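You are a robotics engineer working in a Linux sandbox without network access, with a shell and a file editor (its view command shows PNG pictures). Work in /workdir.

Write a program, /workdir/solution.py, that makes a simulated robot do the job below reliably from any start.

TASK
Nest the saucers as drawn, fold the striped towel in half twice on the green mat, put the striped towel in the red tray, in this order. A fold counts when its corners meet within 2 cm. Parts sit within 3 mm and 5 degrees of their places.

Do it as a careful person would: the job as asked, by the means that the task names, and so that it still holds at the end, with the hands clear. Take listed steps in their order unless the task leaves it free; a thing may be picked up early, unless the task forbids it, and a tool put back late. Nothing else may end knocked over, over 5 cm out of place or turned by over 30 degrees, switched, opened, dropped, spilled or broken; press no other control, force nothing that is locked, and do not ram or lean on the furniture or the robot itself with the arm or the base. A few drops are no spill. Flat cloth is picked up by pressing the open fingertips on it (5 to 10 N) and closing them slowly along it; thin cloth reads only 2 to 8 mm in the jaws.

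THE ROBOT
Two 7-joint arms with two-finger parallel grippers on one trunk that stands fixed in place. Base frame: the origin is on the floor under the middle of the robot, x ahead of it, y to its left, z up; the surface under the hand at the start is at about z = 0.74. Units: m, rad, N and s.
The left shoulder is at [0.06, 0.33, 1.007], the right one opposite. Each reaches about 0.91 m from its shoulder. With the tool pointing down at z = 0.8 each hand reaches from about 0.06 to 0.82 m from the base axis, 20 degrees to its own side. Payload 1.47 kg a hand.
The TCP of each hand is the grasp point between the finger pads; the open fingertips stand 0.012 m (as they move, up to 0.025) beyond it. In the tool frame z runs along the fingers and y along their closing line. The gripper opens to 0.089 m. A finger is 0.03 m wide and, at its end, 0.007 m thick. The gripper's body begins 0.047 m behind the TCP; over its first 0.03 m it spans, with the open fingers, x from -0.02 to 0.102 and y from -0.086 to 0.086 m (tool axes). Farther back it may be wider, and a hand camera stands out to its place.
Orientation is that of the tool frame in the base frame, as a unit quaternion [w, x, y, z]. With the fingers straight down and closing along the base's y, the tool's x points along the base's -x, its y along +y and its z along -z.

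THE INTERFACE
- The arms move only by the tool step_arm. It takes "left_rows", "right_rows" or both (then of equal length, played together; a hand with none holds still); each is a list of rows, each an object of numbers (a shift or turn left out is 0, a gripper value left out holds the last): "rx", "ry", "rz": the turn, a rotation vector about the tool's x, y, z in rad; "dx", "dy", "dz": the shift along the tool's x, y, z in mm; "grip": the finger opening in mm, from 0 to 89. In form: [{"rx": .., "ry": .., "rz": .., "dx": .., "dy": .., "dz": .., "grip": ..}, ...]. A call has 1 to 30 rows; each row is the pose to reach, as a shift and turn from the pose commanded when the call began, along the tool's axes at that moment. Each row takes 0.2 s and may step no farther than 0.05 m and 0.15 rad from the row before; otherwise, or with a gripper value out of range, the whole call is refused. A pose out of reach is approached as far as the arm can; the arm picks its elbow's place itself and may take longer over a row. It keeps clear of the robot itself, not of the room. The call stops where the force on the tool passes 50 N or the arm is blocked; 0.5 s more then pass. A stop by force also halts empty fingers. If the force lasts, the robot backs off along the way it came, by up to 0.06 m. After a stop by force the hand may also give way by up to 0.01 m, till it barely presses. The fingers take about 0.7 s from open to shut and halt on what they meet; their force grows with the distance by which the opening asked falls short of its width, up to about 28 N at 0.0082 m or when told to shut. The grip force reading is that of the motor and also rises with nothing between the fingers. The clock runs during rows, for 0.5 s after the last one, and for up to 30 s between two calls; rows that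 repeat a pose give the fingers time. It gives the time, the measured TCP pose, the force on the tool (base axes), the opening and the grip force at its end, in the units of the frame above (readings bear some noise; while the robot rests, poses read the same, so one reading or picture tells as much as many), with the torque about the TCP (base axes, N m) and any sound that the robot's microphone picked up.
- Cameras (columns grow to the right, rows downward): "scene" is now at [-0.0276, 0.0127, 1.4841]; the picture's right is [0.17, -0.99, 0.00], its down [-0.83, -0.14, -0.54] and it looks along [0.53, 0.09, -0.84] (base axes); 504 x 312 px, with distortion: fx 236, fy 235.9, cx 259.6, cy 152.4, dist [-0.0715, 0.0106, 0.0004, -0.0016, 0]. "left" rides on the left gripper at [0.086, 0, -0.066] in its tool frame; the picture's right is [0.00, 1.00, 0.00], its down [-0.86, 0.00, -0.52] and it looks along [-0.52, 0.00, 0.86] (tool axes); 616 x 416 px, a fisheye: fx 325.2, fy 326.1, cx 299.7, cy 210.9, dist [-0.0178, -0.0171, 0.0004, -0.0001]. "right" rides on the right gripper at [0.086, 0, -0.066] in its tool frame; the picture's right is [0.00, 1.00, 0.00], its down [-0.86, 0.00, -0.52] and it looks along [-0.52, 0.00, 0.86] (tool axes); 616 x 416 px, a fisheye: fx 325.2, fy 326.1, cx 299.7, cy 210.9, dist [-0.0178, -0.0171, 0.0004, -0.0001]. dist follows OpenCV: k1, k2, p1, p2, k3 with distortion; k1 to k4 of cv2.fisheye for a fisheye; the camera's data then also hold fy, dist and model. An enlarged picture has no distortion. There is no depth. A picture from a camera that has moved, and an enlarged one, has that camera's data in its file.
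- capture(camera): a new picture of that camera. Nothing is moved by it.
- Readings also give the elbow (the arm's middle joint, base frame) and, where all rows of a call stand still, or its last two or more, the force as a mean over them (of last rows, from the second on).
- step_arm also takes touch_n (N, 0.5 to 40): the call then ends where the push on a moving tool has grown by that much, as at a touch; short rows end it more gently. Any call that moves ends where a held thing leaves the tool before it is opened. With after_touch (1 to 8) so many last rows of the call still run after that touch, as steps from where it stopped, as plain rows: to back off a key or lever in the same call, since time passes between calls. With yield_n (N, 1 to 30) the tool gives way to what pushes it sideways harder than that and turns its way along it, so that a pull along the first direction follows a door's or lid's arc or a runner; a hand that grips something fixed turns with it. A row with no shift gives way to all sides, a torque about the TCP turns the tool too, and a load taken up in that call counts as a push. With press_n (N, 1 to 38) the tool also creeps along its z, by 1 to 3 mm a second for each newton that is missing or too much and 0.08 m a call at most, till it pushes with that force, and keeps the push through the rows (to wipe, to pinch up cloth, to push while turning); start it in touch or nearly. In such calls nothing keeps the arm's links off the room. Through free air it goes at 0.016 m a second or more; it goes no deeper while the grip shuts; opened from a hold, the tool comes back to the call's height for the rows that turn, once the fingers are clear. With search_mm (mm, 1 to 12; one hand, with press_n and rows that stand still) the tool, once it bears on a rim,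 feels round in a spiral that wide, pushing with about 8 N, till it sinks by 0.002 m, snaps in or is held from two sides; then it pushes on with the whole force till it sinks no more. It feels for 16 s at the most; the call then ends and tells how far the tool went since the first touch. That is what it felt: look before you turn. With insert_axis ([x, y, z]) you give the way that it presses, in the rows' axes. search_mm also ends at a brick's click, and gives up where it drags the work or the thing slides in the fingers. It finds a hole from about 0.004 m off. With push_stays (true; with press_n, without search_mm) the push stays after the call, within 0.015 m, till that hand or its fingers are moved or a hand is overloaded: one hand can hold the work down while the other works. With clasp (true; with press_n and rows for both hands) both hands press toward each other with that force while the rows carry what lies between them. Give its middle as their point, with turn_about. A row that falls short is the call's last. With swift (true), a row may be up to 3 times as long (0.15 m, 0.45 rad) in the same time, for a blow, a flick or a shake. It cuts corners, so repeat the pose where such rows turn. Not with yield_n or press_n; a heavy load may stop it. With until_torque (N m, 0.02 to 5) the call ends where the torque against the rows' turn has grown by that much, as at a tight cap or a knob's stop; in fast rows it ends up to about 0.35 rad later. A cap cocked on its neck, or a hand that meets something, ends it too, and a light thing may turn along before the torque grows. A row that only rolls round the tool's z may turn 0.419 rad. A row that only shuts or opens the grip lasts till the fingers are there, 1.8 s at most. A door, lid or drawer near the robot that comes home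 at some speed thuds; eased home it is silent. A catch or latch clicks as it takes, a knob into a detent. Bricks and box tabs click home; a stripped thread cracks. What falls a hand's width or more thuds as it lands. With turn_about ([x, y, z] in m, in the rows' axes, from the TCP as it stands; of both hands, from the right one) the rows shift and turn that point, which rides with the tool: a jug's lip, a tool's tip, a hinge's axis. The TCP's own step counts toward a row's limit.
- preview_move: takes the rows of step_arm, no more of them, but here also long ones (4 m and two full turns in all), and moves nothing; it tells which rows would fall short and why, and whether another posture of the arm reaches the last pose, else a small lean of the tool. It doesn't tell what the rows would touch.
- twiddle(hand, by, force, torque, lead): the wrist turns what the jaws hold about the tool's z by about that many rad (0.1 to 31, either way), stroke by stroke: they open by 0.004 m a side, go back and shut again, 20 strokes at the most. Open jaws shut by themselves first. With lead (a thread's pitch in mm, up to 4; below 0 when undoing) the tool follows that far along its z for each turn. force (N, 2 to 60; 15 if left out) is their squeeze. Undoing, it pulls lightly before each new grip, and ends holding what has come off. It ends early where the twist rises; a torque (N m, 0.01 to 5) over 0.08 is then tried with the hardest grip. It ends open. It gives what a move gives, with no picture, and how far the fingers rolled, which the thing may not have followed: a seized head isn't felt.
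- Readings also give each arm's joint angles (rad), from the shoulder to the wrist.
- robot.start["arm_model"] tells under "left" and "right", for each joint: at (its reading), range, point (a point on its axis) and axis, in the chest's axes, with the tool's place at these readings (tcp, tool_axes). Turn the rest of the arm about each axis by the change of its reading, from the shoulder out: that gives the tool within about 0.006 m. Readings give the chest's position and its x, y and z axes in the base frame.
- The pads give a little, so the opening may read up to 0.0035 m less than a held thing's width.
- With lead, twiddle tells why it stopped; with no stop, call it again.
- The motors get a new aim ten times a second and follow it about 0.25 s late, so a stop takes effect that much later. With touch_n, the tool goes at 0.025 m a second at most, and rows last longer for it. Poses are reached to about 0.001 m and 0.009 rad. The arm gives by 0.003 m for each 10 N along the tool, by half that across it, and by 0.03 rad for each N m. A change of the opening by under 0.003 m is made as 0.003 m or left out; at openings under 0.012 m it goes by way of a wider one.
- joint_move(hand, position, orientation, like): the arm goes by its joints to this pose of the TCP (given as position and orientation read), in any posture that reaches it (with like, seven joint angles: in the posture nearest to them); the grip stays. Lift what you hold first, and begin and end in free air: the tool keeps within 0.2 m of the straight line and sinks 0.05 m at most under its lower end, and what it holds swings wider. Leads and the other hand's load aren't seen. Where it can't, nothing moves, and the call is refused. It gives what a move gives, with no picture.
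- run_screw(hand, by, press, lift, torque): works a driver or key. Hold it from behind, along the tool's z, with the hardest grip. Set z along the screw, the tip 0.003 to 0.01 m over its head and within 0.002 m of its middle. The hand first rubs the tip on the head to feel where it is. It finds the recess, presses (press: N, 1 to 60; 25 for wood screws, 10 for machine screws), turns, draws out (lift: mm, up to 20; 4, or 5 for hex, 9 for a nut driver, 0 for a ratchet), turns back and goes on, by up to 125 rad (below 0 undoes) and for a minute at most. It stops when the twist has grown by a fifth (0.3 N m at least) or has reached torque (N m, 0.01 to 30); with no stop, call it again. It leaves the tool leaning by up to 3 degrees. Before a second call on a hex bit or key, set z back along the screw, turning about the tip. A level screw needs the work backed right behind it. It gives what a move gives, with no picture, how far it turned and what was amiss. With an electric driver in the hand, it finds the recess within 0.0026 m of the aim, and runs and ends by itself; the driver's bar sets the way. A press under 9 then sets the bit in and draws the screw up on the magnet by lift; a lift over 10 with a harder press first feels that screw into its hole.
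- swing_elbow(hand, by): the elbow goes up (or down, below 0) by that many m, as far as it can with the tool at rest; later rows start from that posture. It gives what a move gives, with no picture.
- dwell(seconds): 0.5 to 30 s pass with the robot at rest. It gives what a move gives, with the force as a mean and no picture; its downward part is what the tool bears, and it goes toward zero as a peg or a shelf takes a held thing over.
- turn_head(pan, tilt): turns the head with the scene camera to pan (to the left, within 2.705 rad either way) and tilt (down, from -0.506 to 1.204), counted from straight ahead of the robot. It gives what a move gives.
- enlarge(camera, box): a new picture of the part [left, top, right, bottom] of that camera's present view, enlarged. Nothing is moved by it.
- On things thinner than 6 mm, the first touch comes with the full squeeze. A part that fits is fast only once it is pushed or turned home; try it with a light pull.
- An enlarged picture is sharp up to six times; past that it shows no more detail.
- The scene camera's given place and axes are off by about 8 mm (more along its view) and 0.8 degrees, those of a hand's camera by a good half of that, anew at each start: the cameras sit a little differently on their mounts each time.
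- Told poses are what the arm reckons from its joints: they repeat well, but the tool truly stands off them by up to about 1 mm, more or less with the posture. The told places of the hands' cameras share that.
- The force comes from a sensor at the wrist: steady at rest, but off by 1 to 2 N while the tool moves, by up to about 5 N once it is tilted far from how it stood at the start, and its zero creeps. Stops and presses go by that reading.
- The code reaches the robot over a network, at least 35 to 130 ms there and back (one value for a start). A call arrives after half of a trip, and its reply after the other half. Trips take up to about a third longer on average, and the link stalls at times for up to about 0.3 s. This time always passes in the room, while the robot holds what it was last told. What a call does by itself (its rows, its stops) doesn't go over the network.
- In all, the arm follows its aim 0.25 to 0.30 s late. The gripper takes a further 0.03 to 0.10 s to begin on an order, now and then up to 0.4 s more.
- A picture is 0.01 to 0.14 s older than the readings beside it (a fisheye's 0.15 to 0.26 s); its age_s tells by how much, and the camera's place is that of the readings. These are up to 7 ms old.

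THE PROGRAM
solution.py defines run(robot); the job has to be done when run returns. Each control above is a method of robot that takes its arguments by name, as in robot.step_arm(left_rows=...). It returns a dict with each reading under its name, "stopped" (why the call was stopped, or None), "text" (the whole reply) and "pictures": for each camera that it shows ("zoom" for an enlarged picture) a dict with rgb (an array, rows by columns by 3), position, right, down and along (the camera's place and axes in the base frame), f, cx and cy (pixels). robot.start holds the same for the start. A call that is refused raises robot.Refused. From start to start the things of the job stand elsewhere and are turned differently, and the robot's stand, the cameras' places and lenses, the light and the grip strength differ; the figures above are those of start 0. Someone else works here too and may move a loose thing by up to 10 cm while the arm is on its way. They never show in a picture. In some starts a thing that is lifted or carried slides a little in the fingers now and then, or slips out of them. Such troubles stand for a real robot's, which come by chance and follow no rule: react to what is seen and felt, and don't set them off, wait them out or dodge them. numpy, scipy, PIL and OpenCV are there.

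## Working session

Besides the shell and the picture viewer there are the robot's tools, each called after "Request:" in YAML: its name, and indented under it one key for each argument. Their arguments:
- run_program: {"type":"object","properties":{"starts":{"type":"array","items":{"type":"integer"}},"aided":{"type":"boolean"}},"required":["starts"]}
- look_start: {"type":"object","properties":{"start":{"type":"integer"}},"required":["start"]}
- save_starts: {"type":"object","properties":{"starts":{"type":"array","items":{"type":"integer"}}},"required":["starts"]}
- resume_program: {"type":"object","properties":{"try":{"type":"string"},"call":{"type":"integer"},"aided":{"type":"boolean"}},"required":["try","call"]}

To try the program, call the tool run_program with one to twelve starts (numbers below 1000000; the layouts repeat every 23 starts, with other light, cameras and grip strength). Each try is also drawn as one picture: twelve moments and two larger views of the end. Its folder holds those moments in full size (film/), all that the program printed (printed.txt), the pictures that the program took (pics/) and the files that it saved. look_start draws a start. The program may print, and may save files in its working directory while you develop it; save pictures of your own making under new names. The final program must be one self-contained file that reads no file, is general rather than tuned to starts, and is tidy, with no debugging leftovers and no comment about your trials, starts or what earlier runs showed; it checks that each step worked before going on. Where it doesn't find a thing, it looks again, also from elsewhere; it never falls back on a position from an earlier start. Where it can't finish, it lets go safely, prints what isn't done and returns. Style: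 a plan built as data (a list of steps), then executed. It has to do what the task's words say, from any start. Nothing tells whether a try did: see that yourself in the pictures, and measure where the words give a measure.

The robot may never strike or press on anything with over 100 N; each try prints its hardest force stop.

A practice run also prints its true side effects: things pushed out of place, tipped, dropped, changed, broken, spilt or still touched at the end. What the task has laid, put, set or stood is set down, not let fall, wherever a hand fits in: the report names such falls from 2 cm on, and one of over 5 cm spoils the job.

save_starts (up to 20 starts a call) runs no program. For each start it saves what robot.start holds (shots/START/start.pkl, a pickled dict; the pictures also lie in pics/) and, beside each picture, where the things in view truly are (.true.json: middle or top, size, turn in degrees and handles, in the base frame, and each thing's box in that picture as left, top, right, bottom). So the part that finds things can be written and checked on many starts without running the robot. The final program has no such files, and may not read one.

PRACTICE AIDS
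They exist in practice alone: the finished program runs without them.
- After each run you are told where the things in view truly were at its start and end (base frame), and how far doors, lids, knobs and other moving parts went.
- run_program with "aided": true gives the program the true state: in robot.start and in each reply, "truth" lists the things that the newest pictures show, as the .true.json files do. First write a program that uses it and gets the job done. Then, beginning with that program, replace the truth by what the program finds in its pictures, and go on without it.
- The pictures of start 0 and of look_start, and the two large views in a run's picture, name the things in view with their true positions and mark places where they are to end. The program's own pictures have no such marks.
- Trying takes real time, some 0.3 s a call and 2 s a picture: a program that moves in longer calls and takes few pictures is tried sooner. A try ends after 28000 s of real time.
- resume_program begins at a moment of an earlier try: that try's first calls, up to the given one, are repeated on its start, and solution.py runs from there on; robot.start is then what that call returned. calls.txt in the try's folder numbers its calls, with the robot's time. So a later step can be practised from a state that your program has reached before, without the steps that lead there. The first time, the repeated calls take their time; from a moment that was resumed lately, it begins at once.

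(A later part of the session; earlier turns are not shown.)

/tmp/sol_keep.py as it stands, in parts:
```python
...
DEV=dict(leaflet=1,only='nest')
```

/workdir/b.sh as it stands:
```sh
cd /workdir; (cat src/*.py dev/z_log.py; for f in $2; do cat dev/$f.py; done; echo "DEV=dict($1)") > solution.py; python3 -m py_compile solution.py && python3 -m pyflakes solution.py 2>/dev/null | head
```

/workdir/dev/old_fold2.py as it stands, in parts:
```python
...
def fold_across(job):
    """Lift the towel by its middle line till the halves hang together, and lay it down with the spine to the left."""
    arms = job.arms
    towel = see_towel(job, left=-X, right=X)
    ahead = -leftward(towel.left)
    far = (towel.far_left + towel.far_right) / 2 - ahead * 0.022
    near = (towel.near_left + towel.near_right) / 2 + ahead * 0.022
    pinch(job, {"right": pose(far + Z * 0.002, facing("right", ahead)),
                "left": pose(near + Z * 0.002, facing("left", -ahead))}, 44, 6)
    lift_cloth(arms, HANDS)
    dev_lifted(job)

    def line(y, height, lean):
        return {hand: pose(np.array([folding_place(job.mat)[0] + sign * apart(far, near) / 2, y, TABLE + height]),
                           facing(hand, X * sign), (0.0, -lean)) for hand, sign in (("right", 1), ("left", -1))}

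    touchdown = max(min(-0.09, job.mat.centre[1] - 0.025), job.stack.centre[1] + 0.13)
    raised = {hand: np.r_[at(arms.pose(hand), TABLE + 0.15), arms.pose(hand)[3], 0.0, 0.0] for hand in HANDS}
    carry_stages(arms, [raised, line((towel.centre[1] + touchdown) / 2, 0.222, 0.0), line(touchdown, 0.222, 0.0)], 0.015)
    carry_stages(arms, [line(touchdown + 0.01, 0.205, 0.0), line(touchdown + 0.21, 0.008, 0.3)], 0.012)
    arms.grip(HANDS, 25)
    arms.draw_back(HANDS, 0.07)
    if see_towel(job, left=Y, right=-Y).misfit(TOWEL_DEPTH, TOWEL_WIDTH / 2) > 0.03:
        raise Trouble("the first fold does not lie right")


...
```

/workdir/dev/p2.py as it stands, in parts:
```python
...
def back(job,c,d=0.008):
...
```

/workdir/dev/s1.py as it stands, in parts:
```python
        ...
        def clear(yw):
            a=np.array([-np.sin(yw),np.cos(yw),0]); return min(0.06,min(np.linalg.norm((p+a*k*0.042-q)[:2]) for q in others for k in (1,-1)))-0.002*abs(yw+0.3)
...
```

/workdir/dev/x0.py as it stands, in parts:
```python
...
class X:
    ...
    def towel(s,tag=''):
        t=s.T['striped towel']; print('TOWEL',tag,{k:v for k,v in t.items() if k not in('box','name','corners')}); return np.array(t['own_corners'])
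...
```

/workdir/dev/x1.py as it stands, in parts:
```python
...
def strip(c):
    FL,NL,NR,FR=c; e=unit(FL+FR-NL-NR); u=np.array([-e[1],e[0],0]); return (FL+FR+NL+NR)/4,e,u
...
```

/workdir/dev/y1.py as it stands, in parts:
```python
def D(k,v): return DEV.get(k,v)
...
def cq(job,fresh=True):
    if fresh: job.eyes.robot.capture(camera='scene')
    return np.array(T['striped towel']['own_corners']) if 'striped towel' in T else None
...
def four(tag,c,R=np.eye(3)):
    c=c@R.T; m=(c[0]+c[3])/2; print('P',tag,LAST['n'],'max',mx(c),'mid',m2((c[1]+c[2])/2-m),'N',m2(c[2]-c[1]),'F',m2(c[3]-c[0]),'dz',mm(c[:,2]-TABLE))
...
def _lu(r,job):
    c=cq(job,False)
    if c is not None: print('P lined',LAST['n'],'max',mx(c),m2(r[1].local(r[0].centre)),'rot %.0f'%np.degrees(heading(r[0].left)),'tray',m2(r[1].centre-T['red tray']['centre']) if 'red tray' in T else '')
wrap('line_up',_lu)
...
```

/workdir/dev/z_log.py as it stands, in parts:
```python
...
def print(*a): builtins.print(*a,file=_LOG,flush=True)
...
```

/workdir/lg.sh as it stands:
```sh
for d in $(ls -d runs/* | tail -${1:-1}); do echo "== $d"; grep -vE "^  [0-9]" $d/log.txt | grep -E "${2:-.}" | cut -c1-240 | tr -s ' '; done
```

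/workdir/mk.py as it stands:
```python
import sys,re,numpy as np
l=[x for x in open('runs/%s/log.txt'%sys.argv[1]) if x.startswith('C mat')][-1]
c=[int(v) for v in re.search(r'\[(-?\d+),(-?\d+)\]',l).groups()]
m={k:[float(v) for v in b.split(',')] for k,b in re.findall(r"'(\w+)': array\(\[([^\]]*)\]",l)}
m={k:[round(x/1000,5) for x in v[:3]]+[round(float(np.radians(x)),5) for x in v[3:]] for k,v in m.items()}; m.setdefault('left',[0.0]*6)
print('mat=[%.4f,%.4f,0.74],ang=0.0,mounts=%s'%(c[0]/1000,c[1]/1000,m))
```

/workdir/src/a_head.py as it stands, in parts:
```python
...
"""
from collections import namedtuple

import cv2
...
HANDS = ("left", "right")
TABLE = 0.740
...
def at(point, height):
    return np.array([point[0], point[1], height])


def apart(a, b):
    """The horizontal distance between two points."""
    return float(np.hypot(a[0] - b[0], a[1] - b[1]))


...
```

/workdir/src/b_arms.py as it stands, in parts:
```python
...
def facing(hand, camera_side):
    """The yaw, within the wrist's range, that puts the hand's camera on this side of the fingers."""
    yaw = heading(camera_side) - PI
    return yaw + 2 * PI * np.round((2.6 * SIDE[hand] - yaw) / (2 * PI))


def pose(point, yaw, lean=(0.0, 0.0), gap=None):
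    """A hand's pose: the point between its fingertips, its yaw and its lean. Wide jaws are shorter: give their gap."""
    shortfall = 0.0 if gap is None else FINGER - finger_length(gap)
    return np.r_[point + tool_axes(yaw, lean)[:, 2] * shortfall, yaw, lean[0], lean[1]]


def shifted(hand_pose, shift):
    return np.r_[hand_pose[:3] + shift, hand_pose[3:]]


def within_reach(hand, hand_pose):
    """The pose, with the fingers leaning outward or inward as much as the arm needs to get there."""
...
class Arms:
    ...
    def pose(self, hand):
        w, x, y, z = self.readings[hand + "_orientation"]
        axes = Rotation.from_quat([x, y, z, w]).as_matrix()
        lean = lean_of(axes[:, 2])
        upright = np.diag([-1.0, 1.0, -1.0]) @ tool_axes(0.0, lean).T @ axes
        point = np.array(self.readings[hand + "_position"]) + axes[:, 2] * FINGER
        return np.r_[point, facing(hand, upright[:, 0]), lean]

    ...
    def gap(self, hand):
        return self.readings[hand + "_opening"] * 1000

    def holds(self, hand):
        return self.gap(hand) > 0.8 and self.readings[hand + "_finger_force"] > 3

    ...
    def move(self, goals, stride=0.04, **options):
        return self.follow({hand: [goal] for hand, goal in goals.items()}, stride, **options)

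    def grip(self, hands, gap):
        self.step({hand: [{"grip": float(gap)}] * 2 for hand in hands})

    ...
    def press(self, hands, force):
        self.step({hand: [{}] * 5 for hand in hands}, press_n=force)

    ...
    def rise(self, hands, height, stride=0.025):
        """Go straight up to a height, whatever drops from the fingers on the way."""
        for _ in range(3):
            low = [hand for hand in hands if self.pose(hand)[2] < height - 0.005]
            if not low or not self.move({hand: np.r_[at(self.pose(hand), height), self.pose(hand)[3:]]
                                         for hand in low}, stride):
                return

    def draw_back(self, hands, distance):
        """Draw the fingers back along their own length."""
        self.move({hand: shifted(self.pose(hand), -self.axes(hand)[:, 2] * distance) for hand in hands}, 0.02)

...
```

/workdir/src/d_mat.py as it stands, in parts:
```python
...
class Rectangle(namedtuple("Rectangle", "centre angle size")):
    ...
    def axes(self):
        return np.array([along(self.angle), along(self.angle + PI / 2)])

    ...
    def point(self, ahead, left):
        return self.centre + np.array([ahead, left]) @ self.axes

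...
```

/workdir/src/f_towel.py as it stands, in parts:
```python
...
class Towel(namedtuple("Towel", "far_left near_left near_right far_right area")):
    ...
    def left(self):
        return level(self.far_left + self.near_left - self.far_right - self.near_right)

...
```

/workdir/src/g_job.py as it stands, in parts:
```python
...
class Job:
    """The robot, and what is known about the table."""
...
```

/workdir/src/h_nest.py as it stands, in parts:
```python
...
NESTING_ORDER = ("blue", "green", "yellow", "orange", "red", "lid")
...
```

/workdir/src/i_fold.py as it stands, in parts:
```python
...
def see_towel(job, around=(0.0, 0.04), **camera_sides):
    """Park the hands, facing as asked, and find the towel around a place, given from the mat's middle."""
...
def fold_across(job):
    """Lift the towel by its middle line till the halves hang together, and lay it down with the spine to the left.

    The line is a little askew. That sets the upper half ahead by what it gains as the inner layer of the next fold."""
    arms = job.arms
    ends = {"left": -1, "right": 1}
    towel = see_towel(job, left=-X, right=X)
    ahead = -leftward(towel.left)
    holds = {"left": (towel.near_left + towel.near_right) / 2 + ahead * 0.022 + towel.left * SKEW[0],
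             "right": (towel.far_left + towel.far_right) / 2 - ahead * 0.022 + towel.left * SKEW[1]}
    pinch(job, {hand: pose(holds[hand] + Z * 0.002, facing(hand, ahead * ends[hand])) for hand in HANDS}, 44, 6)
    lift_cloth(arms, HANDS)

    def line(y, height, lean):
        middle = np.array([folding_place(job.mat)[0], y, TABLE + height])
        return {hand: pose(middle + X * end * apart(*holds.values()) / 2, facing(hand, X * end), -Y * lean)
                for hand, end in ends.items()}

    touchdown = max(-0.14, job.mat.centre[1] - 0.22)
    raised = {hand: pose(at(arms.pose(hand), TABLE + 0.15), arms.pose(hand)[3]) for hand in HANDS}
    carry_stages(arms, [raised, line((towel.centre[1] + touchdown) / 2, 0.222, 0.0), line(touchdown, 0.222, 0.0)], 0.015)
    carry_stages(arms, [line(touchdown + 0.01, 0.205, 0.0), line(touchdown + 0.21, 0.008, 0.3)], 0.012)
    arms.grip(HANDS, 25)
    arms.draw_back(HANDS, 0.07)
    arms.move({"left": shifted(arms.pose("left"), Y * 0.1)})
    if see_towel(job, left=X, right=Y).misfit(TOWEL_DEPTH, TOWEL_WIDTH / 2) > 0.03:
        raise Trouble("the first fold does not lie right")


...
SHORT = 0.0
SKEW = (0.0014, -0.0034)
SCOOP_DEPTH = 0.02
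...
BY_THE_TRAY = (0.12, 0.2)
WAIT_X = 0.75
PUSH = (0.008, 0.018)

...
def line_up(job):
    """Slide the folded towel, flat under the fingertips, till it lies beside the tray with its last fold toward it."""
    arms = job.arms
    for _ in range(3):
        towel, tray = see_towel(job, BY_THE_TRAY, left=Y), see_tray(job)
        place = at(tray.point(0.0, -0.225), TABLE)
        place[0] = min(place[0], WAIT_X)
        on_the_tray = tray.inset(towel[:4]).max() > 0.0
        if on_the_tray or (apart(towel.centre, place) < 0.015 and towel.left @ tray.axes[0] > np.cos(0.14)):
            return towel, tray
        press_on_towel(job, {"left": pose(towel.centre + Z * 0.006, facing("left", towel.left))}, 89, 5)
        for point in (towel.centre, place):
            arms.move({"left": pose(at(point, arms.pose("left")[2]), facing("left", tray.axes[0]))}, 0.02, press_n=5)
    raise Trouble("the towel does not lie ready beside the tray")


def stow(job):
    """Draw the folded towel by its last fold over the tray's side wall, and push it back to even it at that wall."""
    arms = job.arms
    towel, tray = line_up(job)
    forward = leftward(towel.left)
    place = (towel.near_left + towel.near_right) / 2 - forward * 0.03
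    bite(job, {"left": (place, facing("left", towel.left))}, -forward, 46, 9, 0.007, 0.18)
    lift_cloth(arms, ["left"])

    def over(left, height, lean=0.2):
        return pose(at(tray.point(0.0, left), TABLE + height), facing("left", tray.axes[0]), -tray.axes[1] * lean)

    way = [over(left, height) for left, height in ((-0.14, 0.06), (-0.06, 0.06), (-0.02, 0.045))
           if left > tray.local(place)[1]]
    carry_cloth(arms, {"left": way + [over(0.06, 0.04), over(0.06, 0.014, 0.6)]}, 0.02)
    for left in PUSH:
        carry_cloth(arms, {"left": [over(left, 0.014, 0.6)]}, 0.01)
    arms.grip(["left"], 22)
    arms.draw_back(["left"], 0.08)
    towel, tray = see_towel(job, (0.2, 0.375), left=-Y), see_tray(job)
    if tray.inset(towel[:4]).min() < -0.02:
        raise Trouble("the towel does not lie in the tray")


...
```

```bash
cd /workdir; python3 - <<'E'
import subprocess
out=[]
for r,c in (('164_start11',106),('164_start22',107),('164_start9',85),('174_start6',109),('174_start8',90),('174_start18',89),('174_start21',88),('174_start13',106),('174_start12',86)):
    t=float([l for l in open(f'runs/{r}/calls.txt') if l.startswith(f'{c} ')][0].split()[1])
    s=subprocess.check_output(['python3','mk.py',r]).decode().strip()
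    out.append(f"({t},dict({s}))"); print(r,t)
open('dev/mt.py','w').write("MT=["+",\n".join(out)+"]\n"+'''
_res=resumed
def resumed(robot):
    t=robot.dwell(seconds=0.5)['time']; e=min(MT,key=lambda q:abs(q[0]+0.6-t)); DEV.update(e[1]); print('P pick',e[0],t)
    return _res(robot)
''')
E
cat > src/j_plan.py <<'E'
# ---------------------------------------------------------------------------------------------- the plan

# A step that fails is tried again, so many times in all, from the step that lies so many places back.
Step = namedtuple("Step", "title action arguments tries back", defaults=((), 3, 0))

PLAN = [
    Step("survey the table", survey),
    *[Step(f"nest the {name} part", nest, (name,), tries=5) for name in NESTING_ORDER],
    Step("spread the towel on the mat", spread, tries=6),
    Step("fold the towel once", fold_across, back=1),
    Step("fold the towel again", fold_ahead),
    Step("put the towel in the tray", stow),
]


def let_go(job):
    """Set down whatever is held, open the hands and take them clear."""
    arms = job.arms

    def set_down(hand):
        if arms.holds(hand):
            arms.move({hand: np.r_[at(arms.pose(hand), TABLE + 0.012), arms.pose(hand)[3:]]}, 0.01, touch_n=4)

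    def back_off(hand):
        if arms.pose(hand)[2] < TABLE + 0.2:
            arms.grip([hand], min(arms.gap(hand) + 20, 89))
            arms.draw_back([hand], 0.04)

    for action in [partial(part, hand) for part in (set_down, back_off) for hand in HANDS] + [arms.park]:
        try:
            action()
        except (Trouble, arms.robot.Refused) as trouble:
            print(f"while letting go: {trouble}")


def run(robot):
    job = Job(robot)
    failures = Counter()
    number = 0
    while number < len(PLAN):
        step = PLAN[number]
        try:
            step.action(job, *step.arguments)
            number += 1
        except (Trouble, robot.Refused) as trouble:
            print(f"{step.title}: {trouble}")
            let_go(job)
            failures[number] += 1
            if failures[number] == step.tries:
                print("Not done:", "; ".join(later.title for later in PLAN[number:]))
                return
            number -= step.back
    print("Done.")
E
python3 - <<'E'
import re
p='/workdir/src/a_head.py'; s=open(p).read()
s=s.replace("from collections import namedtuple\n","from collections import Counter, namedtuple\nfrom functools import partial\n"); open(p,'w').write(s)
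p='/workdir/src/i_fold.py'; s=open(p).read()
s=s.replace('''spine to the left.

    The line is a little askew. That sets the upper half ahead by what it gains as the inner layer of the next fold."""''','''spine to the left."""''')
s=s.replace("ahead * 0.022 + towel.left * SKEW[0],","ahead * 0.022 - towel.left * SKEW,").replace("ahead * 0.022 + towel.left * SKEW[1]}","ahead * 0.022 - towel.left * SKEW}").replace("SKEW = (0.0014, -0.0034)","SKEW = 0.002")
s=s.replace('''        place = at(tray.point(0.0, -0.225), TABLE)''','''        place = at(tray.point(0.0, -WAIT_Y), TABLE)''')
s=s.replace('''        for point in (towel.centre, place):
            arms.move({"left": pose(at(point, arms.pose("left")[2]), facing("left", tray.axes[0]))}, 0.02, press_n=5)
''','''        for side in (towel.left, tray.axes[0]):
            arms.move({"left": pose(at(place, arms.pose("left")[2]), facing("left", side))}, 0.02, press_n=DRAG_N)
''').replace('''facing("left", towel.left))}, 89, 5)''','''facing("left", towel.left))}, 89, DRAG_N)''')
s=s.replace("apart(towel.centre, place) < 0.015 and towel.left @ tray.axes[0] > np.cos(0.14)","apart(towel.centre, place) < 0.035 and towel.left @ tray.axes[0] > np.cos(0.2)")
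s=s.replace("WAIT_X = 0.75\n","WAIT_X, WAIT_Y = 0.75, 0.238\nDRAG_N = 5\n")
s=s.replace('''        return pose(at(tray.point(0.0, left), TABLE + height), facing("left", tray.axes[0]), -tray.axes[1] * lean)
''','''        goal = pose(at(tray.point(0.0, left), TABLE + height), facing("left", tray.axes[0]), -tray.axes[1] * lean)
        return shifted(goal, Z * 0.02 * abs(within_reach("left", goal)[4] - goal[4]))
''').replace("over(0.06, 0.014, 0.6)","over(0.06, LOW, 0.6)").replace("over(left, 0.014, 0.6)","over(left, LOW, 0.6)").replace("DRAG_N = 5\n","DRAG_N = 5\nLOW = 0.016\n")
open(p,'w').write(s)
E
sed -i "s/if c is not None: print('P lined',LAST\['n'\],'max',mx(c),/if c is not None: four('lined',c,np.array([[0,-1,0],[1,0,0],[0,0,1]])); print('P at',/" dev/y1.py
sh b.sh "a=2" "r0 mt y1"
```

```text
164_start11 198.0
164_start22 190.4
164_start9 164.6
174_start6 202.6
174_start8 168.4
174_start18 175.6
174_start21 161.8
174_start13 197.9
174_start12 159.2
```

Request:
resume_program:
  try: "174_start8"
  call: 90
  aided: true

```text
start 8: the program ran to its end; ended at 226 s after 38 calls; force stops 0; side effects: none; picture: runs/176_start8/film.png
truly, at the start (base frame, m): blue mixing saucer middle [0.332, -0.445, 0.753], turned -29.0 degrees; green mixing saucer middle [0.563, -0.28, 0.755], turned -175.0 degrees; yellow mixing saucer middle [0.48, -0.24, 0.753], turned 180.0 degrees; orange mixing saucer middle [0.581, -0.447, 0.755], turned -161.0 degrees; red mixing saucer middle [0.473, -0.377, 0.755], turned -176.0 degrees; saucer lid middle [0.331, -0.29, 0.759], turned -99.0 degrees; striped towel middle [0.434, 0.366, 0.733], its own corners [[0.618, 0.511, 0.692], [0.325, 0.506, 0.637], [0.269, 0.19, 0.717], [0.556, 0.15, 0.744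]], 85% lying open; green mat top [0.525, 0.0, 0.74], turned -90.0 degrees; linen tray top [0.725, 0.375, 0.744], turned -90.0 degrees; saucer board middle [0.525, -0.355, 0.743], turned -90.0 degrees; saucer stand middle [0.655, -0.307, 0.753], turned -90.0 degrees; red tray middle [0.725, 0.375, 0.752], turned -90.0 degrees
truly, at the end (base frame, m): blue mixing saucer middle [0.332, -0.445, 0.753], turned -29.0 degrees; green mixing saucer middle [0.563, -0.28, 0.755], turned -175.0 degrees; yellow mixing saucer middle [0.48, -0.24, 0.753], turned 180.0 degrees; orange mixing saucer middle [0.581, -0.447, 0.755], turned -161.0 degrees; red mixing saucer middle [0.473, -0.377, 0.755], turned -176.0 degrees; saucer lid middle [0.331, -0.29, 0.759], turned -99.0 degrees; striped towel middle [0.729, 0.359, 0.751], its own corners [[0.612, 0.295, 0.745], [0.726, 0.315, 0.748], [0.618, 0.28, 0.745], [0.611, 0.3, 0.748]], 27% lying open; green mat top [0.525, 0.0, 0.74], turned -90.0 degrees; linen tray top [0.725, 0.375, 0.744], turned -90.0 degrees; saucer board middle [0.525, -0.355, 0.743], turned -90.0 degrees; saucer stand middle [0.655, -0.307, 0.753], turned -90.0 degrees; red tray middle [0.725, 0.375, 0.752], turned -90.0 degrees
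truly, parts that move: light switch rocker turns from -7 (shut) to 7 (open) degrees: 7 at the start, 7 to 7 on the way, 7 at the end
```

Request:
resume_program:
  try: "174_start6"
  call: 109
  aided: true

```text
start 6: the program ran to its end; ended at 274 s after 48 calls; force stops 0; side effects: none; picture: runs/177_start6/film.png
truly, at the start (base frame, m): blue mixing saucer middle [0.29, -0.413, 0.753], turned 78.0 degrees; green mixing saucer middle [0.463, -0.311, 0.755], turned -106.0 degrees; yellow mixing saucer middle [0.37, -0.28, 0.755], turned -143.0 degrees; orange mixing saucer middle [0.528, -0.409, 0.754], turned 123.0 degrees; red mixing saucer middle [0.392, -0.403, 0.755], turned 78.0 degrees; saucer lid middle [0.248, -0.294, 0.76], turned 140.0 degrees; striped towel middle [0.306, 0.424, 0.728], its own corners [[0.482, 0.558, 0.664], [0.184, 0.556, 0.632], [0.178, 0.246, 0.684], [0.431, 0.212, 0.744]], 78% lying open; green mat top [0.425, 0.05, 0.74], turned -90.0 degrees; linen tray top [0.625, 0.425, 0.744], turned -90.0 degrees; saucer board middle [0.425, -0.305, 0.743], turned -90.0 degrees; saucer stand middle [0.555, -0.257, 0.753], turned -90.0 degrees; red tray middle [0.625, 0.425, 0.752], turned -90.0 degrees
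truly, at the end (base frame, m): blue mixing saucer middle [0.29, -0.413, 0.753], turned 78.0 degrees; green mixing saucer middle [0.463, -0.311, 0.755], turned -106.0 degrees; yellow mixing saucer middle [0.37, -0.28, 0.755], turned -143.0 degrees; orange mixing saucer middle [0.528, -0.409, 0.754], turned 123.0 degrees; red mixing saucer middle [0.392, -0.403, 0.755], turned 78.0 degrees; saucer lid middle [0.248, -0.294, 0.76], turned 140.0 degrees; striped towel middle [0.617, 0.398, 0.75], its own corners [[0.516, 0.325, 0.745], [0.511, 0.347, 0.749], [0.513, 0.327, 0.747], [0.514, 0.335, 0.746]], 26% lying open; green mat top [0.425, 0.05, 0.74], turned -90.0 degrees; linen tray top [0.625, 0.425, 0.744], turned -90.0 degrees; saucer board middle [0.425, -0.305, 0.743], turned -90.0 degrees; red tray middle [0.625, 0.425, 0.752], turned -90.0 degrees; saucer stand middle [0.555, -0.257, 0.753], turned -90.0 degrees
```

```bash
cd /workdir; sh lg.sh 2 "^(P|CRASH|  +#)"
```

```text
== runs/176_start8
P pick 164.6 166.9
P lined 16 max 63 mid [-16,-11] N [43,45] F [-2,-7] dz [1,7,1,3]
P at [12,-254] rot 50 tray [33,16]
P tray 2.3 37 max 116 mid [0,60] N [35,-108] F [-5,-1] dz [5,8,5,8]
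== runs/177_start6
P pick 202.6 203.7
P lined 27 max 21 mid [2,-3] N [20,3] F [-4,-1] dz [1,5,1,2]
P at [-9,-243] rot -1 tray [-2,-1]
P tray 10.4 47 max 23 mid [-7,-3] N [20,2] F [-10,-2] dz [5,9,7,6]
```

```bash
cd /workdir; ls -la --time-style=full-iso runs/176_start8/log.txt runs/177_start6/log.txt solution.py; python3 - <<'E'
p='dev/mt.py'; s=open(p).read()
s=s.replace("e=min(MT,key=lambda q:abs(q[0]+0.6-t))","m=[q['top'] for q in robot.capture(camera='scene')['truth'] if q['name']=='green mat'][0]; e=min(MT,key=lambda q:abs(q[0]-t)+1000*apart(q[1]['mat'],m))")
open(p,'w').write(s)
E
```

```text
-rw-r--r-- 1 agent agent  3013 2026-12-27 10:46:52.197460235 +0000 runs/176_start8/log.txt
-rw-r--r-- 1 agent agent  3871 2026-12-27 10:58:42.521494193 +0000 runs/177_start6/log.txt
-rw-r--r-- 1 agent agent 73360 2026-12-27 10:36:33.624906924 +0000 solution.py
```

```bash
cd /workdir; cat src/*.py > solution.py; python3 -m pyflakes solution.py
```

```text
python3.13: No module named pyflakes
```

Request:
run_program:
  starts: [100,104,110]

```text
start 100: the program ran to its end; ended at 476 s after 300 calls; force stops 0; side effects: none; picture: runs/178_start100/film.png
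truly, at the start (base frame, m): blue mixing saucer middle [0.332, -0.445, 0.753], turned -29.0 degrees; green mixing saucer middle [0.563, -0.28, 0.755], turned -175.0 degrees; yellow mixing saucer middle [0.48, -0.24, 0.753], turned 180.0 degrees; orange mixing saucer middle [0.581, -0.447, 0.755], turned -161.0 degrees; red mixing saucer middle [0.473, -0.377, 0.755], turned -176.0 degrees; saucer lid middle [0.331, -0.29, 0.759], turned -99.0 degrees; striped towel middle [0.434, 0.366, 0.733], its own corners [[0.618, 0.511, 0.692], [0.325, 0.506, 0.637], [0.269, 0.19, 0.717], [0.556, 0.15, 0.744]], 85% lying open; green mat top [0.525, 0.0, 0.74], turned -90.0 degrees; linen tray top [0.725, 0.375, 0.744], turned -90.0 degrees; saucer board middle [0.525, -0.355, 0.743], turned -90.0 degrees
truly, at the end (base frame, m): blue mixing saucer middle [0.655, -0.308, 0.764], turned -28.0 degrees; green mixing saucer middle [0.655, -0.308, 0.778], turned 145.0 degrees; yellow mixing saucer middle [0.655, -0.307, 0.791], turned -179.0 degrees; orange mixing saucer middle [0.654, -0.307, 0.805], turned -138.0 degrees; red mixing saucer middle [0.654, -0.307, 0.818], turned 19.0 degrees; saucer lid middle [0.653, -0.307, 0.835], turned -100.0 degrees; striped towel middle [0.719, 0.352, 0.751], its own corners [[0.621, 0.274, 0.745], [0.618, 0.299, 0.75], [0.616, 0.28, 0.746], [0.611, 0.305, 0.747]], 26% lying open; green mat top [0.525, 0.0, 0.74], turned -90.0 degrees; linen tray top [0.725, 0.375, 0.744], turned -90.0 degrees; saucer board middle [0.525, -0.355, 0.743], turned -90.0 degrees; saucer stand middle [0.655, -0.307, 0.753], turned -90.0 degrees; red tray middle [0.725, 0.375, 0.752], turned -90.0 degrees
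nest the red part: the red part is not between the fingers
Done.

start 104: the program ran to its end; ended at 417 s after 257 calls; force stops 0; side effects: none; picture: runs/178_start104/film.png
truly, at the start (base frame, m): blue mixing saucer middle [0.333, -0.539, 0.755], turned -45.0 degrees; green mixing saucer middle [0.508, -0.407, 0.755], turned -90.0 degrees; yellow mixing saucer middle [0.412, -0.339, 0.753], turned -173.0 degrees; orange mixing saucer middle [0.57, -0.517, 0.755], turned -19.0 degrees; red mixing saucer middle [0.473, -0.522, 0.755], turned -138.0 degrees; saucer lid middle [0.329, -0.356, 0.76], turned 109.0 degrees; striped towel middle [0.413, 0.191, 0.742], its own corners [[0.542, 0.421, 0.751], [0.246, 0.39, 0.741], [0.289, -0.03, 0.742], [0.586, 0.007, 0.744]], 100% lying open; green mat top [0.475, -0.1, 0.74], turned -90.0 degrees; linen tray top [0.675, 0.275, 0.744], turned -90.0 degrees; saucer board middle [0.475, -0.455, 0.743], turned -90.0 degrees; saucer stand middle [0.605, -0.407, 0.753], turned -90.0 degrees; red tray middle [0.675, 0.275, 0.752], turned -90.0 degrees
truly, at the end (base frame, m): blue mixing saucer middle [0.605, -0.408, 0.764], turned -40.0 degrees; green mixing saucer middle [0.605, -0.407, 0.778], turned -136.0 degrees; yellow mixing saucer middle [0.605, -0.406, 0.791], turned -140.0 degrees; orange mixing saucer middle [0.605, -0.406, 0.805], turned 130.0 degrees; red mixing saucer middle [0.604, -0.406, 0.818], turned -145.0 degrees; saucer lid middle [0.604, -0.407, 0.835], turned -159.0 degrees; striped towel middle [0.663, 0.245, 0.749], its own corners [[0.561, 0.176, 0.745], [0.559, 0.188, 0.753], [0.562, 0.174, 0.746], [0.558, 0.18, 0.747]], 26% lying open; green mat top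 [0.475, -0.1, 0.74], turned -90.0 degrees; linen tray top [0.675, 0.275, 0.744], turned -90.0 degrees; saucer board middle [0.475, -0.455, 0.743], turned -90.0 degrees; saucer stand middle [0.605, -0.407, 0.753], turned -90.0 degrees; red tray middle [0.675, 0.275, 0.752], turned -90.0 degrees
truly, parts that move: light switch rocker turns from -7 (shut) to 7 (open) degrees: 7 at the start, 7 to 7 on the way, 7 at the end
Done.

start 110: the program ran to its end; ended at 444 s after 273 calls; force stops 0; side effects: none; picture: runs/178_start110/film.png
truly, at the start (base frame, m): blue mixing saucer middle [0.681, -0.308, 0.755], turned -4.0 degrees; green mixing saucer middle [0.431, -0.349, 0.755], turned -90.0 degrees; yellow mixing saucer middle [0.552, -0.143, 0.753], turned 69.0 degrees; orange mixing saucer middle [0.608, -0.303, 0.755], turned -90.0 degrees; red mixing saucer middle [0.521, -0.284, 0.755], turned -11.0 degrees; saucer lid middle [0.41, -0.181, 0.76], turned -141.0 degrees; striped towel middle [0.456, 0.402, 0.738], its own corners [[0.626, 0.605, 0.741], [0.329, 0.624, 0.723], [0.325, 0.209, 0.691], [0.587, 0.184, 0.744]], 95% lying open; green mat top [0.575, 0.1, 0.74], turned -90.0 degrees; linen tray top [0.775, 0.475, 0.744], turned -90.0 degrees; saucer board middle [0.575, -0.255, 0.743], turned -90.0 degrees; saucer stand middle [0.705, -0.207, 0.753], turned -90.0 degrees
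truly, at the end (base frame, m): blue mixing saucer middle [0.707, -0.207, 0.764], turned 133.0 degrees; green mixing saucer middle [0.708, -0.207, 0.778], turned -90.0 degrees; yellow mixing saucer middle [0.707, -0.206, 0.791], turned 73.0 degrees; orange mixing saucer middle [0.706, -0.206, 0.805], turned -129.0 degrees; red mixing saucer middle [0.705, -0.206, 0.818], turned -11.0 degrees; saucer lid middle [0.705, -0.206, 0.835], turned -141.0 degrees; striped towel middle [0.782, 0.45, 0.75], its own corners [[0.682, 0.375, 0.745], [0.681, 0.392, 0.75], [0.682, 0.375, 0.748], [0.686, 0.379, 0.747]], 26% lying open; green mat top [0.575, 0.1, 0.74], turned -90.0 degrees; linen tray top [0.775, 0.475, 0.744], turned -90.0 degrees; saucer board middle [0.575, -0.255, 0.743], turned -90.0 degrees
Done.
```

```bash
cd /workdir; for d in $(ls -d runs/* | tail -3); do echo $d; cat $d/printed.txt; done
```

```text
runs/178_start100
nest the red part: the red part is not between the fingers
Done.
runs/178_start104
Done.
runs/178_start110
Done.
```

```bash
cd /workdir; ls runs/178_start100/pics/*.png | tail -16; python3 - <<'E'
import glob,cv2,numpy as np
f=sorted(glob.glob('runs/178_start100/pics/*zoom*.png'))[-13:]
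print(f)
ims=[cv2.resize(cv2.imread(x),(400,300),interpolation=cv2.INTER_AREA) for x in f[1:]]
cv2.imwrite('v_a.png',np.vstack([np.hstack(ims[i:i+4]) for i in range(0,12,4)]))
E
```

```text
runs/178_start100/pics/264_zoom.png
runs/178_start100/pics/265_zoom.png
runs/178_start100/pics/268_zoom.png
runs/178_start100/pics/287_zoom.png
runs/178_start100/pics/296_zoom.png
runs/178_start100/pics/297_zoom.png
runs/178_start100/pics/298_zoom.png
runs/178_start100/pics/302_zoom.png
runs/178_start100/pics/309_zoom.png
runs/178_start100/pics/310_zoom.png
runs/178_start100/pics/313_zoom.png
runs/178_start100/pics/321_zoom.png
runs/178_start100/pics/322_zoom.png
runs/178_start100/pics/325_zoom.png
runs/178_start100/pics/341_zoom.png
runs/178_start100/pics/342_zoom.png
['runs/178_start100/pics/287_zoom.png', 'runs/178_start100/pics/296_zoom.png', 'runs/178_start100/pics/297_zoom.png', 'runs/178_start100/pics/298_zoom.png', 'runs/178_start100/pics/302_zoom.png', 'runs/178_start100/pics/309_zoom.png', 'runs/178_start100/pics/310_zoom.png', 'runs/178_start100/pics/313_zoom.png', 'runs/178_start100/pics/321_zoom.png', 'runs/178_start100/pics/322_zoom.png', 'runs/178_start100/pics/325_zoom.png', 'runs/178_start100/pics/341_zoom.png', 'runs/178_start100/pics/342_zoom.png']
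```

View /workdir/v_a.png

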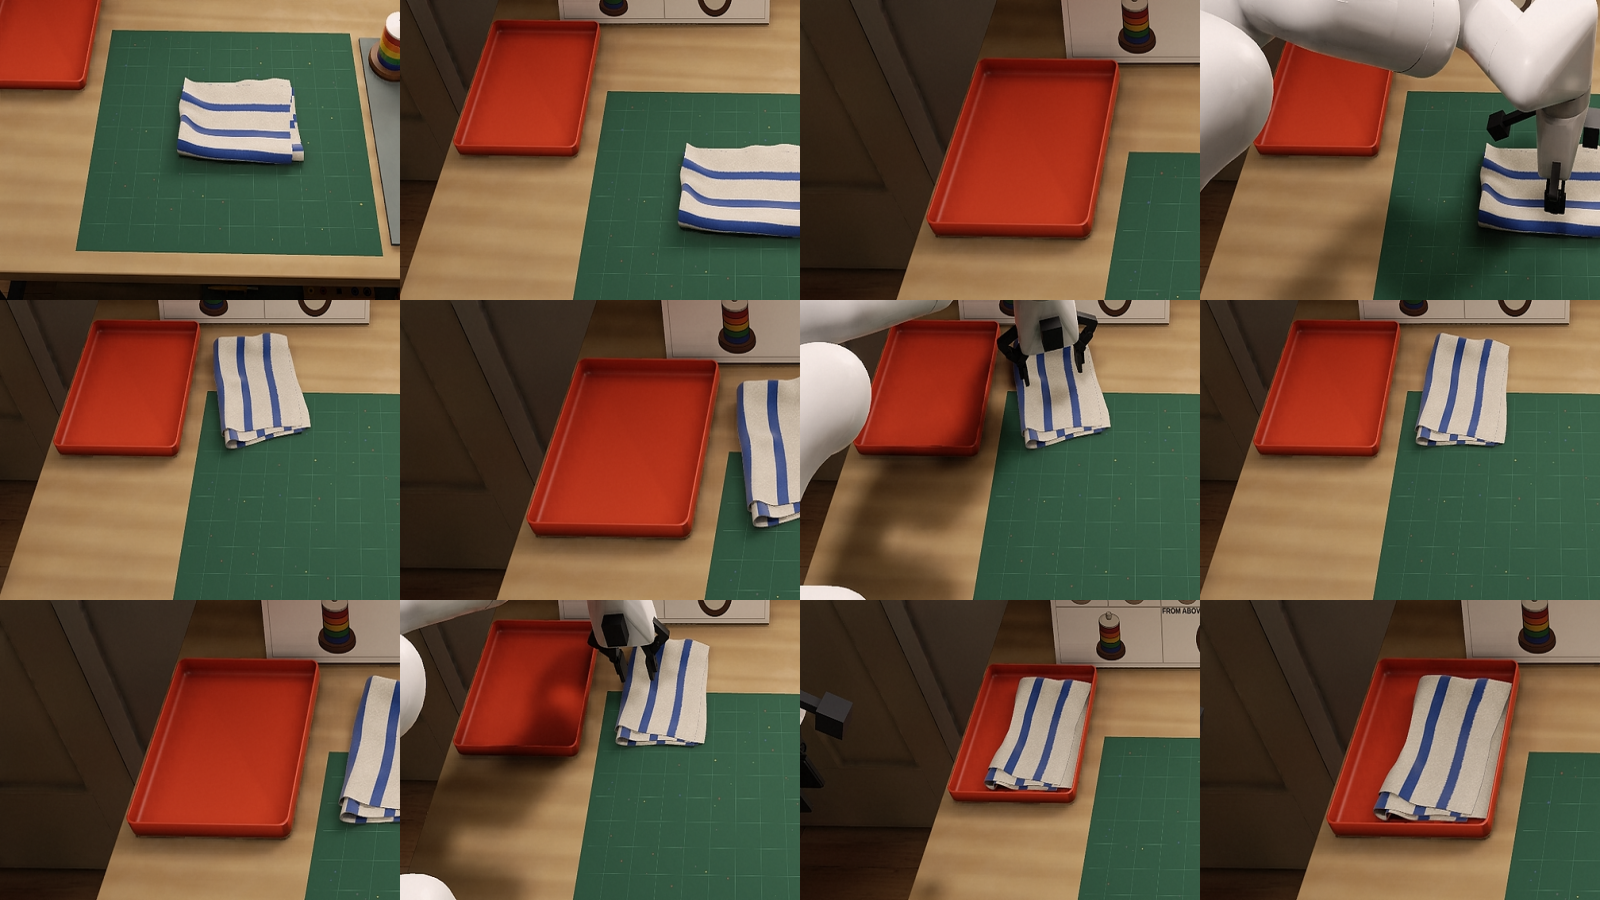

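```bash
cd /workdir; grep -E "^P" runs/175_start11/log.txt | cut -c1-160; grep -E "^P" runs/177_start6/log.txt | cut -c1-160; cat dev/y3.py | head -30; uptime
```

```text
P start 5 max 15 mid [-1,1] N [15,0] F [-4,-4] dz [1,6,3,3]
P press (0, 0) F5 9 max 16 mid [-1,1] N [16,0] F [-4,-4] dz [1,6,3,3]
P  move (-0.12, 0, 0, 0.02) 11 max 17 mid [-2,2] N [17,-1] F [-5,-4] dz [1,6,3,3]
P  move (0, 0, 0, 0.02) 13 max 15 mid [-1,1] N [15,0] F [-4,-4] dz [1,6,3,3]
P  move (0, 0, -1.5, 0.02) 15 max 18 mid [-2,1] N [17,3] F [-4,-4] dz [1,6,3,3]
P  move (0, 0, 0, 0.02) 17 max 14 mid [0,2] N [14,-1] F [-3,-2] dz [1,6,3,3]
P  up 20 max 15 mid [0,1] N [15,-1] F [-3,-3] dz [1,6,3,3]
P press (0.02, 0) F5 24 max 15 mid [1,1] N [14,-1] F [-3,-3] dz [1,6,2,3]
P  move (-0.12, 0, 0, 0.02) 26 max 20 mid [-3,2] N [20,-1] F [-3,-3] dz [1,6,3,3]
P  move (0, 0, 0, 0.02) 28 max 19 mid [-3,2] N [19,-1] F [-4,-3] dz [1,6,3,3]
P  move (0, 0.1, 0, 0.02) 30 max 19 mid [-2,3] N [18,-5] F [-4,-3] dz [1,6,3,3]
P  move (0, 0, 0, 0.02) 32 max 17 mid [-2,2] N [17,-2] F [-3,-3] dz [1,6,3,3]
P  move (0, 0, -1.5, 0.02) 34 max 34 mid [-11,-2] N [33,8] F [-3,-3] dz [1,5,3,3]
P  move (0, 0, 0, 0.02) 36 max 15 mid [0,2] N [14,-5] F [-4,-2] dz [1,6,3,3]
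P  up 38 max 19 mid [-1,2] N [18,-4] F [-4,-3] dz [1,6,3,3]
P pick 202.6 203.7
P lined 27 max 21 mid [2,-3] N [20,3] F [-4,-1] dz [1,5,1,2]
P at [-9,-243] rot -1 tray [-2,-1]
P tray 10.4 47 max 23 mid [-7,-3] N [20,2] F [-10,-2] dz [5,9,7,6]
def main(job):
    a=job.arms; t=see_towel(job,left=X,right=Y); ref=at(t.near_right,TABLE)
    def pr(tag):
        c=cq(job); print('P',tag,'Bn',m2(c[1]-ref),'N',m2(c[2]-c[1]),'Bf',m2(c[0]-ref),'F',m2(c[3]-c[0]),a.readings['right_ft_force'])
    pr('start')
    for f,l,F,dx in ((0.15,0.025,1.0,0.012),(0.25,0.025,2.5,0.012),(0.05,0.025,5,-0.012)):
        p=ref+X*f+Y*l; yaw=facing('right',Y)
        a.move({'right':pose(p+Z*0.04,yaw)},grip=0); a.move({'right':pose(p+Z*0.012,yaw)},0.02); a.press(['right'],F); pr('pressed %.1f z %.1f'%(F,1000*(a.pose('right')[2]-TABLE)))
        a.move({'right':shifted(a.pose('right'),X*dx)},0.004,press_n=F); pr('dragged')
        a.rise(['right'],TABLE+0.04); pr('up')
 11:28:59 up 17:33,  0 users,  load average: 0.00, 0.00, 0.00
```

```bash
cd /workdir; cat > dev/y6.py <<'E'
def rz(a): return Rotation.from_euler('z',a).as_matrix()
def main(job):
    a=job.arms; t=see_towel(job,left=Y); four('start',cq(job)); c0=t.centre
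    def pr(tag): four(tag,cq(job),rz(0))
    for off,side,G,F,moves in D('seq',()):
        yaw=facing('left',np.array(side)); p=c0+X*off[0]+Y*off[1]
        a.move({'left':pose(p+Z*0.012,yaw,gap=G)},grip=G); a.press(['left'],F); print('P press',off,side,G,F)
        for dx,dy,dr,stride in moves:
            a.move({'left':pose(at(p+X*dx+Y*dy,a.pose('left')[2]),yaw+dr)},stride,press_n=F); pr(' move %s'%((dx,dy,dr,stride),))
        a.rise(['left'],TABLE+0.04); pr(' up'); c0=c0+X*dx+Y*dy
E
sh b.sh "a=2,seq=[((0,0),(0,1,0),89,5,[(0.02,0,0,0.001),(0.06,0,0,0.002)]),((0,-0.03),(0,1,0),89,2,[(0.04,0,0,0.002)]),((0,0),(1,0,0),89,5,[(0,0,0.3,0.01),(0,0,0.6,0.01)])]" "r0 mt y1 y6"
```

```text
(no output)
```

Request:
resume_program:
  try: "174_start6"
  call: 109
  aided: true

```text
start 6: the program ran to its end; ended at 239 s after 28 calls; force stops 0; side effects: none; picture: runs/179_start6/film.png
truly, at the start (base frame, m): blue mixing saucer middle [0.29, -0.413, 0.753], turned 78.0 degrees; green mixing saucer middle [0.463, -0.311, 0.755], turned -106.0 degrees; yellow mixing saucer middle [0.37, -0.28, 0.755], turned -143.0 degrees; orange mixing saucer middle [0.528, -0.409, 0.754], turned 123.0 degrees; red mixing saucer middle [0.392, -0.403, 0.755], turned 78.0 degrees; saucer lid middle [0.248, -0.294, 0.76], turned 140.0 degrees; striped towel middle [0.306, 0.424, 0.728], its own corners [[0.482, 0.558, 0.664], [0.184, 0.556, 0.632], [0.178, 0.246, 0.684], [0.431, 0.212, 0.744]], 78% lying open; green mat top [0.425, 0.05, 0.74], turned -90.0 degrees; linen tray top [0.625, 0.425, 0.744], turned -90.0 degrees; saucer board middle [0.425, -0.305, 0.743], turned -90.0 degrees; saucer stand middle [0.555, -0.257, 0.753], turned -90.0 degrees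; red tray middle [0.625, 0.425, 0.752], turned -90.0 degrees
truly, at the end (base frame, m): blue mixing saucer middle [0.29, -0.413, 0.753], turned 78.0 degrees; green mixing saucer middle [0.463, -0.311, 0.755], turned -106.0 degrees; yellow mixing saucer middle [0.37, -0.28, 0.755], turned -143.0 degrees; orange mixing saucer middle [0.528, -0.409, 0.754], turned 123.0 degrees; red mixing saucer middle [0.392, -0.403, 0.755], turned 78.0 degrees; saucer lid middle [0.248, -0.294, 0.76], turned 140.0 degrees; striped towel middle [0.604, -0.04, 0.745], its own corners [[0.712, -0.087, 0.741], [0.723, -0.081, 0.744], [0.731, -0.077, 0.741], [0.71, -0.09, 0.742]], 28% lying open; green mat top [0.425, 0.05, 0.74], turned -90.0 degrees; linen tray top [0.625, 0.425, 0.744], turned -90.0 degrees; saucer stand middle [0.555, -0.257, 0.753], turned -90.0 degrees; saucer board middle [0.425, -0.305, 0.743], turned -90.0 degrees; saucer leaflet middle [0.879, 0.215, 0.873], turned -90.0 degrees
```

```bash
cd /workdir; sh lg.sh 1 "^(P|CRASH|  +#)"
```

```text
== runs/179_start6
P pick 202.6 203.7
P start 4 max 17 mid [4,-1] N [16,1] F [-4,-1] dz [1,6,1,2]
P press (0, 0) (0, 1, 0) 89 5
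P move (0.02, 0, 0, 0.001) 8 max 17 mid [5,-1] N [16,1] F [-3,-1] dz [1,6,1,2]
P move (0.06, 0, 0, 0.002) 10 max 17 mid [5,-2] N [16,1] F [-3,-1] dz [1,6,1,2]
P up 12 max 17 mid [5,-2] N [16,1] F [-3,-1] dz [1,6,1,2]
P press (0, -0.03) (0, 1, 0) 89 2
P move (0.04, 0, 0, 0.002) 16 max 23 mid [20,-2] N [3,1] F [-3,-1] dz [1,3,1,2]
P up 18 max 23 mid [18,-1] N [7,-1] F [-3,-1] dz [1,4,1,2]
P press (0, 0) (1, 0, 0) 89 5
P move (0, 0, 0.3, 0.01) 22 max 24 mid [18,4] N [7,1] F [-3,-1] dz [1,4,1,2]
P move (0, 0, 0.6, 0.01) 24 max 25 mid [17,10] N [6,4] F [-2,-2] dz [1,4,1,2]
P up 26 max 25 mid [16,9] N [8,4] F [-2,-3] dz [1,4,1,2]
```

```bash
cd /workdir; python3 - <<'E'
import glob,cv2,numpy as np
f=sorted(glob.glob('runs/178_start100/pics/*zoom*.png'))[-15:]
print([x[-12:-9] for x in f], cv2.imread(f[0]).shape)
def crop(n,x0,y0,x1,y1):
    i=cv2.imread(f'runs/178_start100/pics/{n}_zoom.png'); h,w=i.shape[:2]
    return cv2.resize(i[int(y0*h):int(y1*h),int(x0*w):int(x1*w)],(500,500),interpolation=cv2.INTER_CUBIC)
cv2.imwrite('v_a.png',np.hstack([crop(265,.35,.15,.85,.85),crop(296,.4,.2,.8,.6),crop(342,.4,.3,.85,.85)]))
E
```

```text
['265', '268', '287', '296', '297', '298', '302', '309', '310', '313', '321', '322', '325', '341', '342'] (313, 504, 3)
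```

View /workdir/v_a.png

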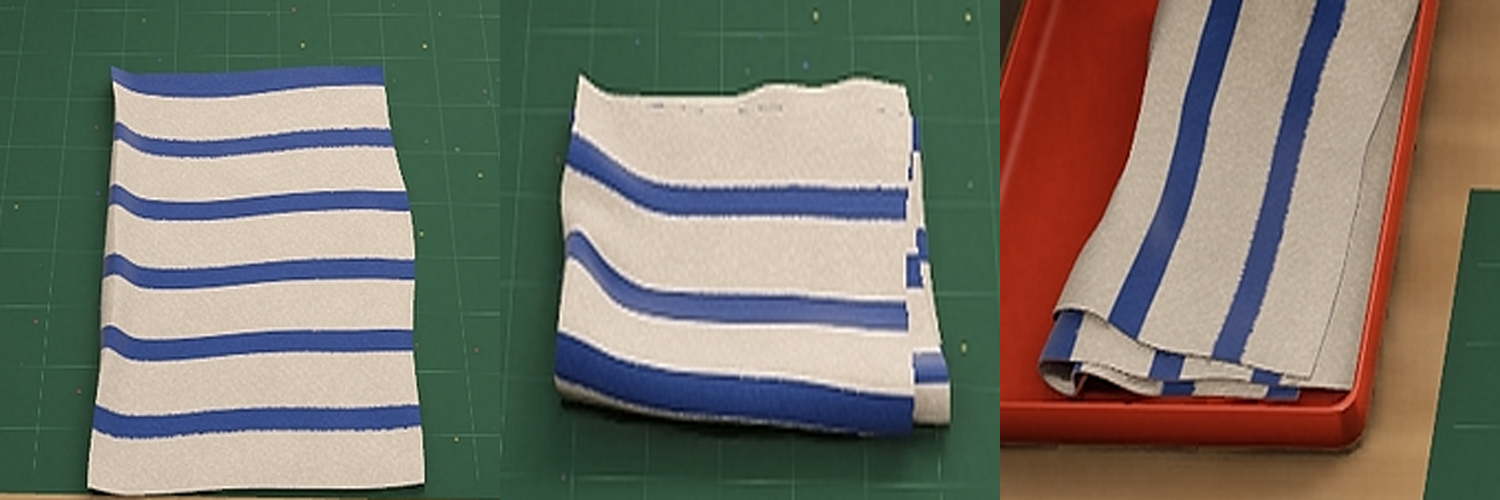

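```bash
cd /workdir; grep -E "^  [0-9]" runs/179_start6/log.txt | cut -c1-110; for s in 8 18 21 13 12; do grep -E "^  [0-9]+ t[0-9.]+ left" runs/174_start$s/log.txt | tail -22 | awk '{gsub(/[\[\],]/,""); if ($6>0.80) printf "%s ", $10} END {print ""}'; done
```

```text
  5 t209.0 left [0.5298, -0.0265, 0.763] F [-0.6, -0.3, -0.2] op 0.0884 0.1 j [0.401, 2.443] 
  6 t210.6 left [0.531, -0.0263, 0.7563] F [-1.5, 0.7, 4.0] op 0.0892 2.2 j [0.393, 2.449] 
  7 t215.6 left [0.5516, -0.0272, 0.7555] F [-3.0, -0.3, 5.1] op 0.0896 2.9 j [0.384, 2.414] 
  9 t220.5 left [0.5921, -0.0261, 0.7553] F [-3.0, -0.3, 5.2] op 0.0896 2.8 j [0.361, 2.351] 
  11 t221.6 left [0.5929, -0.0233, 0.8001] F [-0.8, -0.2, -0.2] op 0.0884 0.0 j [0.372, 2.334] 
  13 t222.7 left [0.5932, -0.0569, 0.7649] F [-0.2, -0.2, 0.0] op 0.0884 0.0 j [0.347, 2.374] 
  14 t224.3 left [0.5927, -0.0564, 0.76] F [-0.6, -0.3, 0.1] op 0.0884 0.1 j [0.344, 2.374] 
  15 t229.2 left [0.6323, -0.056, 0.7557] F [-1.7, -0.4, 2.6] op 0.0888 1.7 j [0.325, 2.297] 
  17 t230.3 left [0.6326, -0.0563, 0.8037] F [-0.3, -0.5, 0.0] op 0.0884 0.2 j [0.328, 2.286] 
  19 t233.6 left [0.6331, -0.0248, 0.7635] F [-0.7, -0.4, 0.0] op 0.0884 0.0 j [0.569, 0.82] 
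  20 t235.2 left [0.6333, -0.0258, 0.7561] F [-1.1, -0.4, 5.3] op 0.0892 1.7 j [0.562, 0.826] 
  21 t236.4 left [0.6334, -0.0259, 0.7561] F [-0.6, -0.2, 5.7] op 0.0892 1.6 j [0.51, 1.084] 
  23 t237.8 left [0.633, -0.0253, 0.7562] F [-1.0, -0.2, 4.9] op 0.0888 1.2 j [0.452, 1.37] 
  25 t238.9 left [0.6316, -0.0248, 0.8007] F [-0.6, -0.5, 0.1] op 0.0884 0.1 j [0.464, 1.358] 
0.4 0.4 0.2 0.2 -0.1 0.2 0.1 0.0 0.3 
0.1 -0.2 -0.1 -0.2 -0.5 -0.4 -0.1 -0.1 0.1 
-0.1 -0.4 0.0 -0.8 -0.5 -0.1 0.3 0.1 0.1 
-0.3 -0.1 0.1 0.2 -0.3 -0.6 -0.4 -0.1 -0.1 
-0.6 0.1 -0.6 -0.5 -0.6 -0.6 -0.6 -0.2 -0.2 
```

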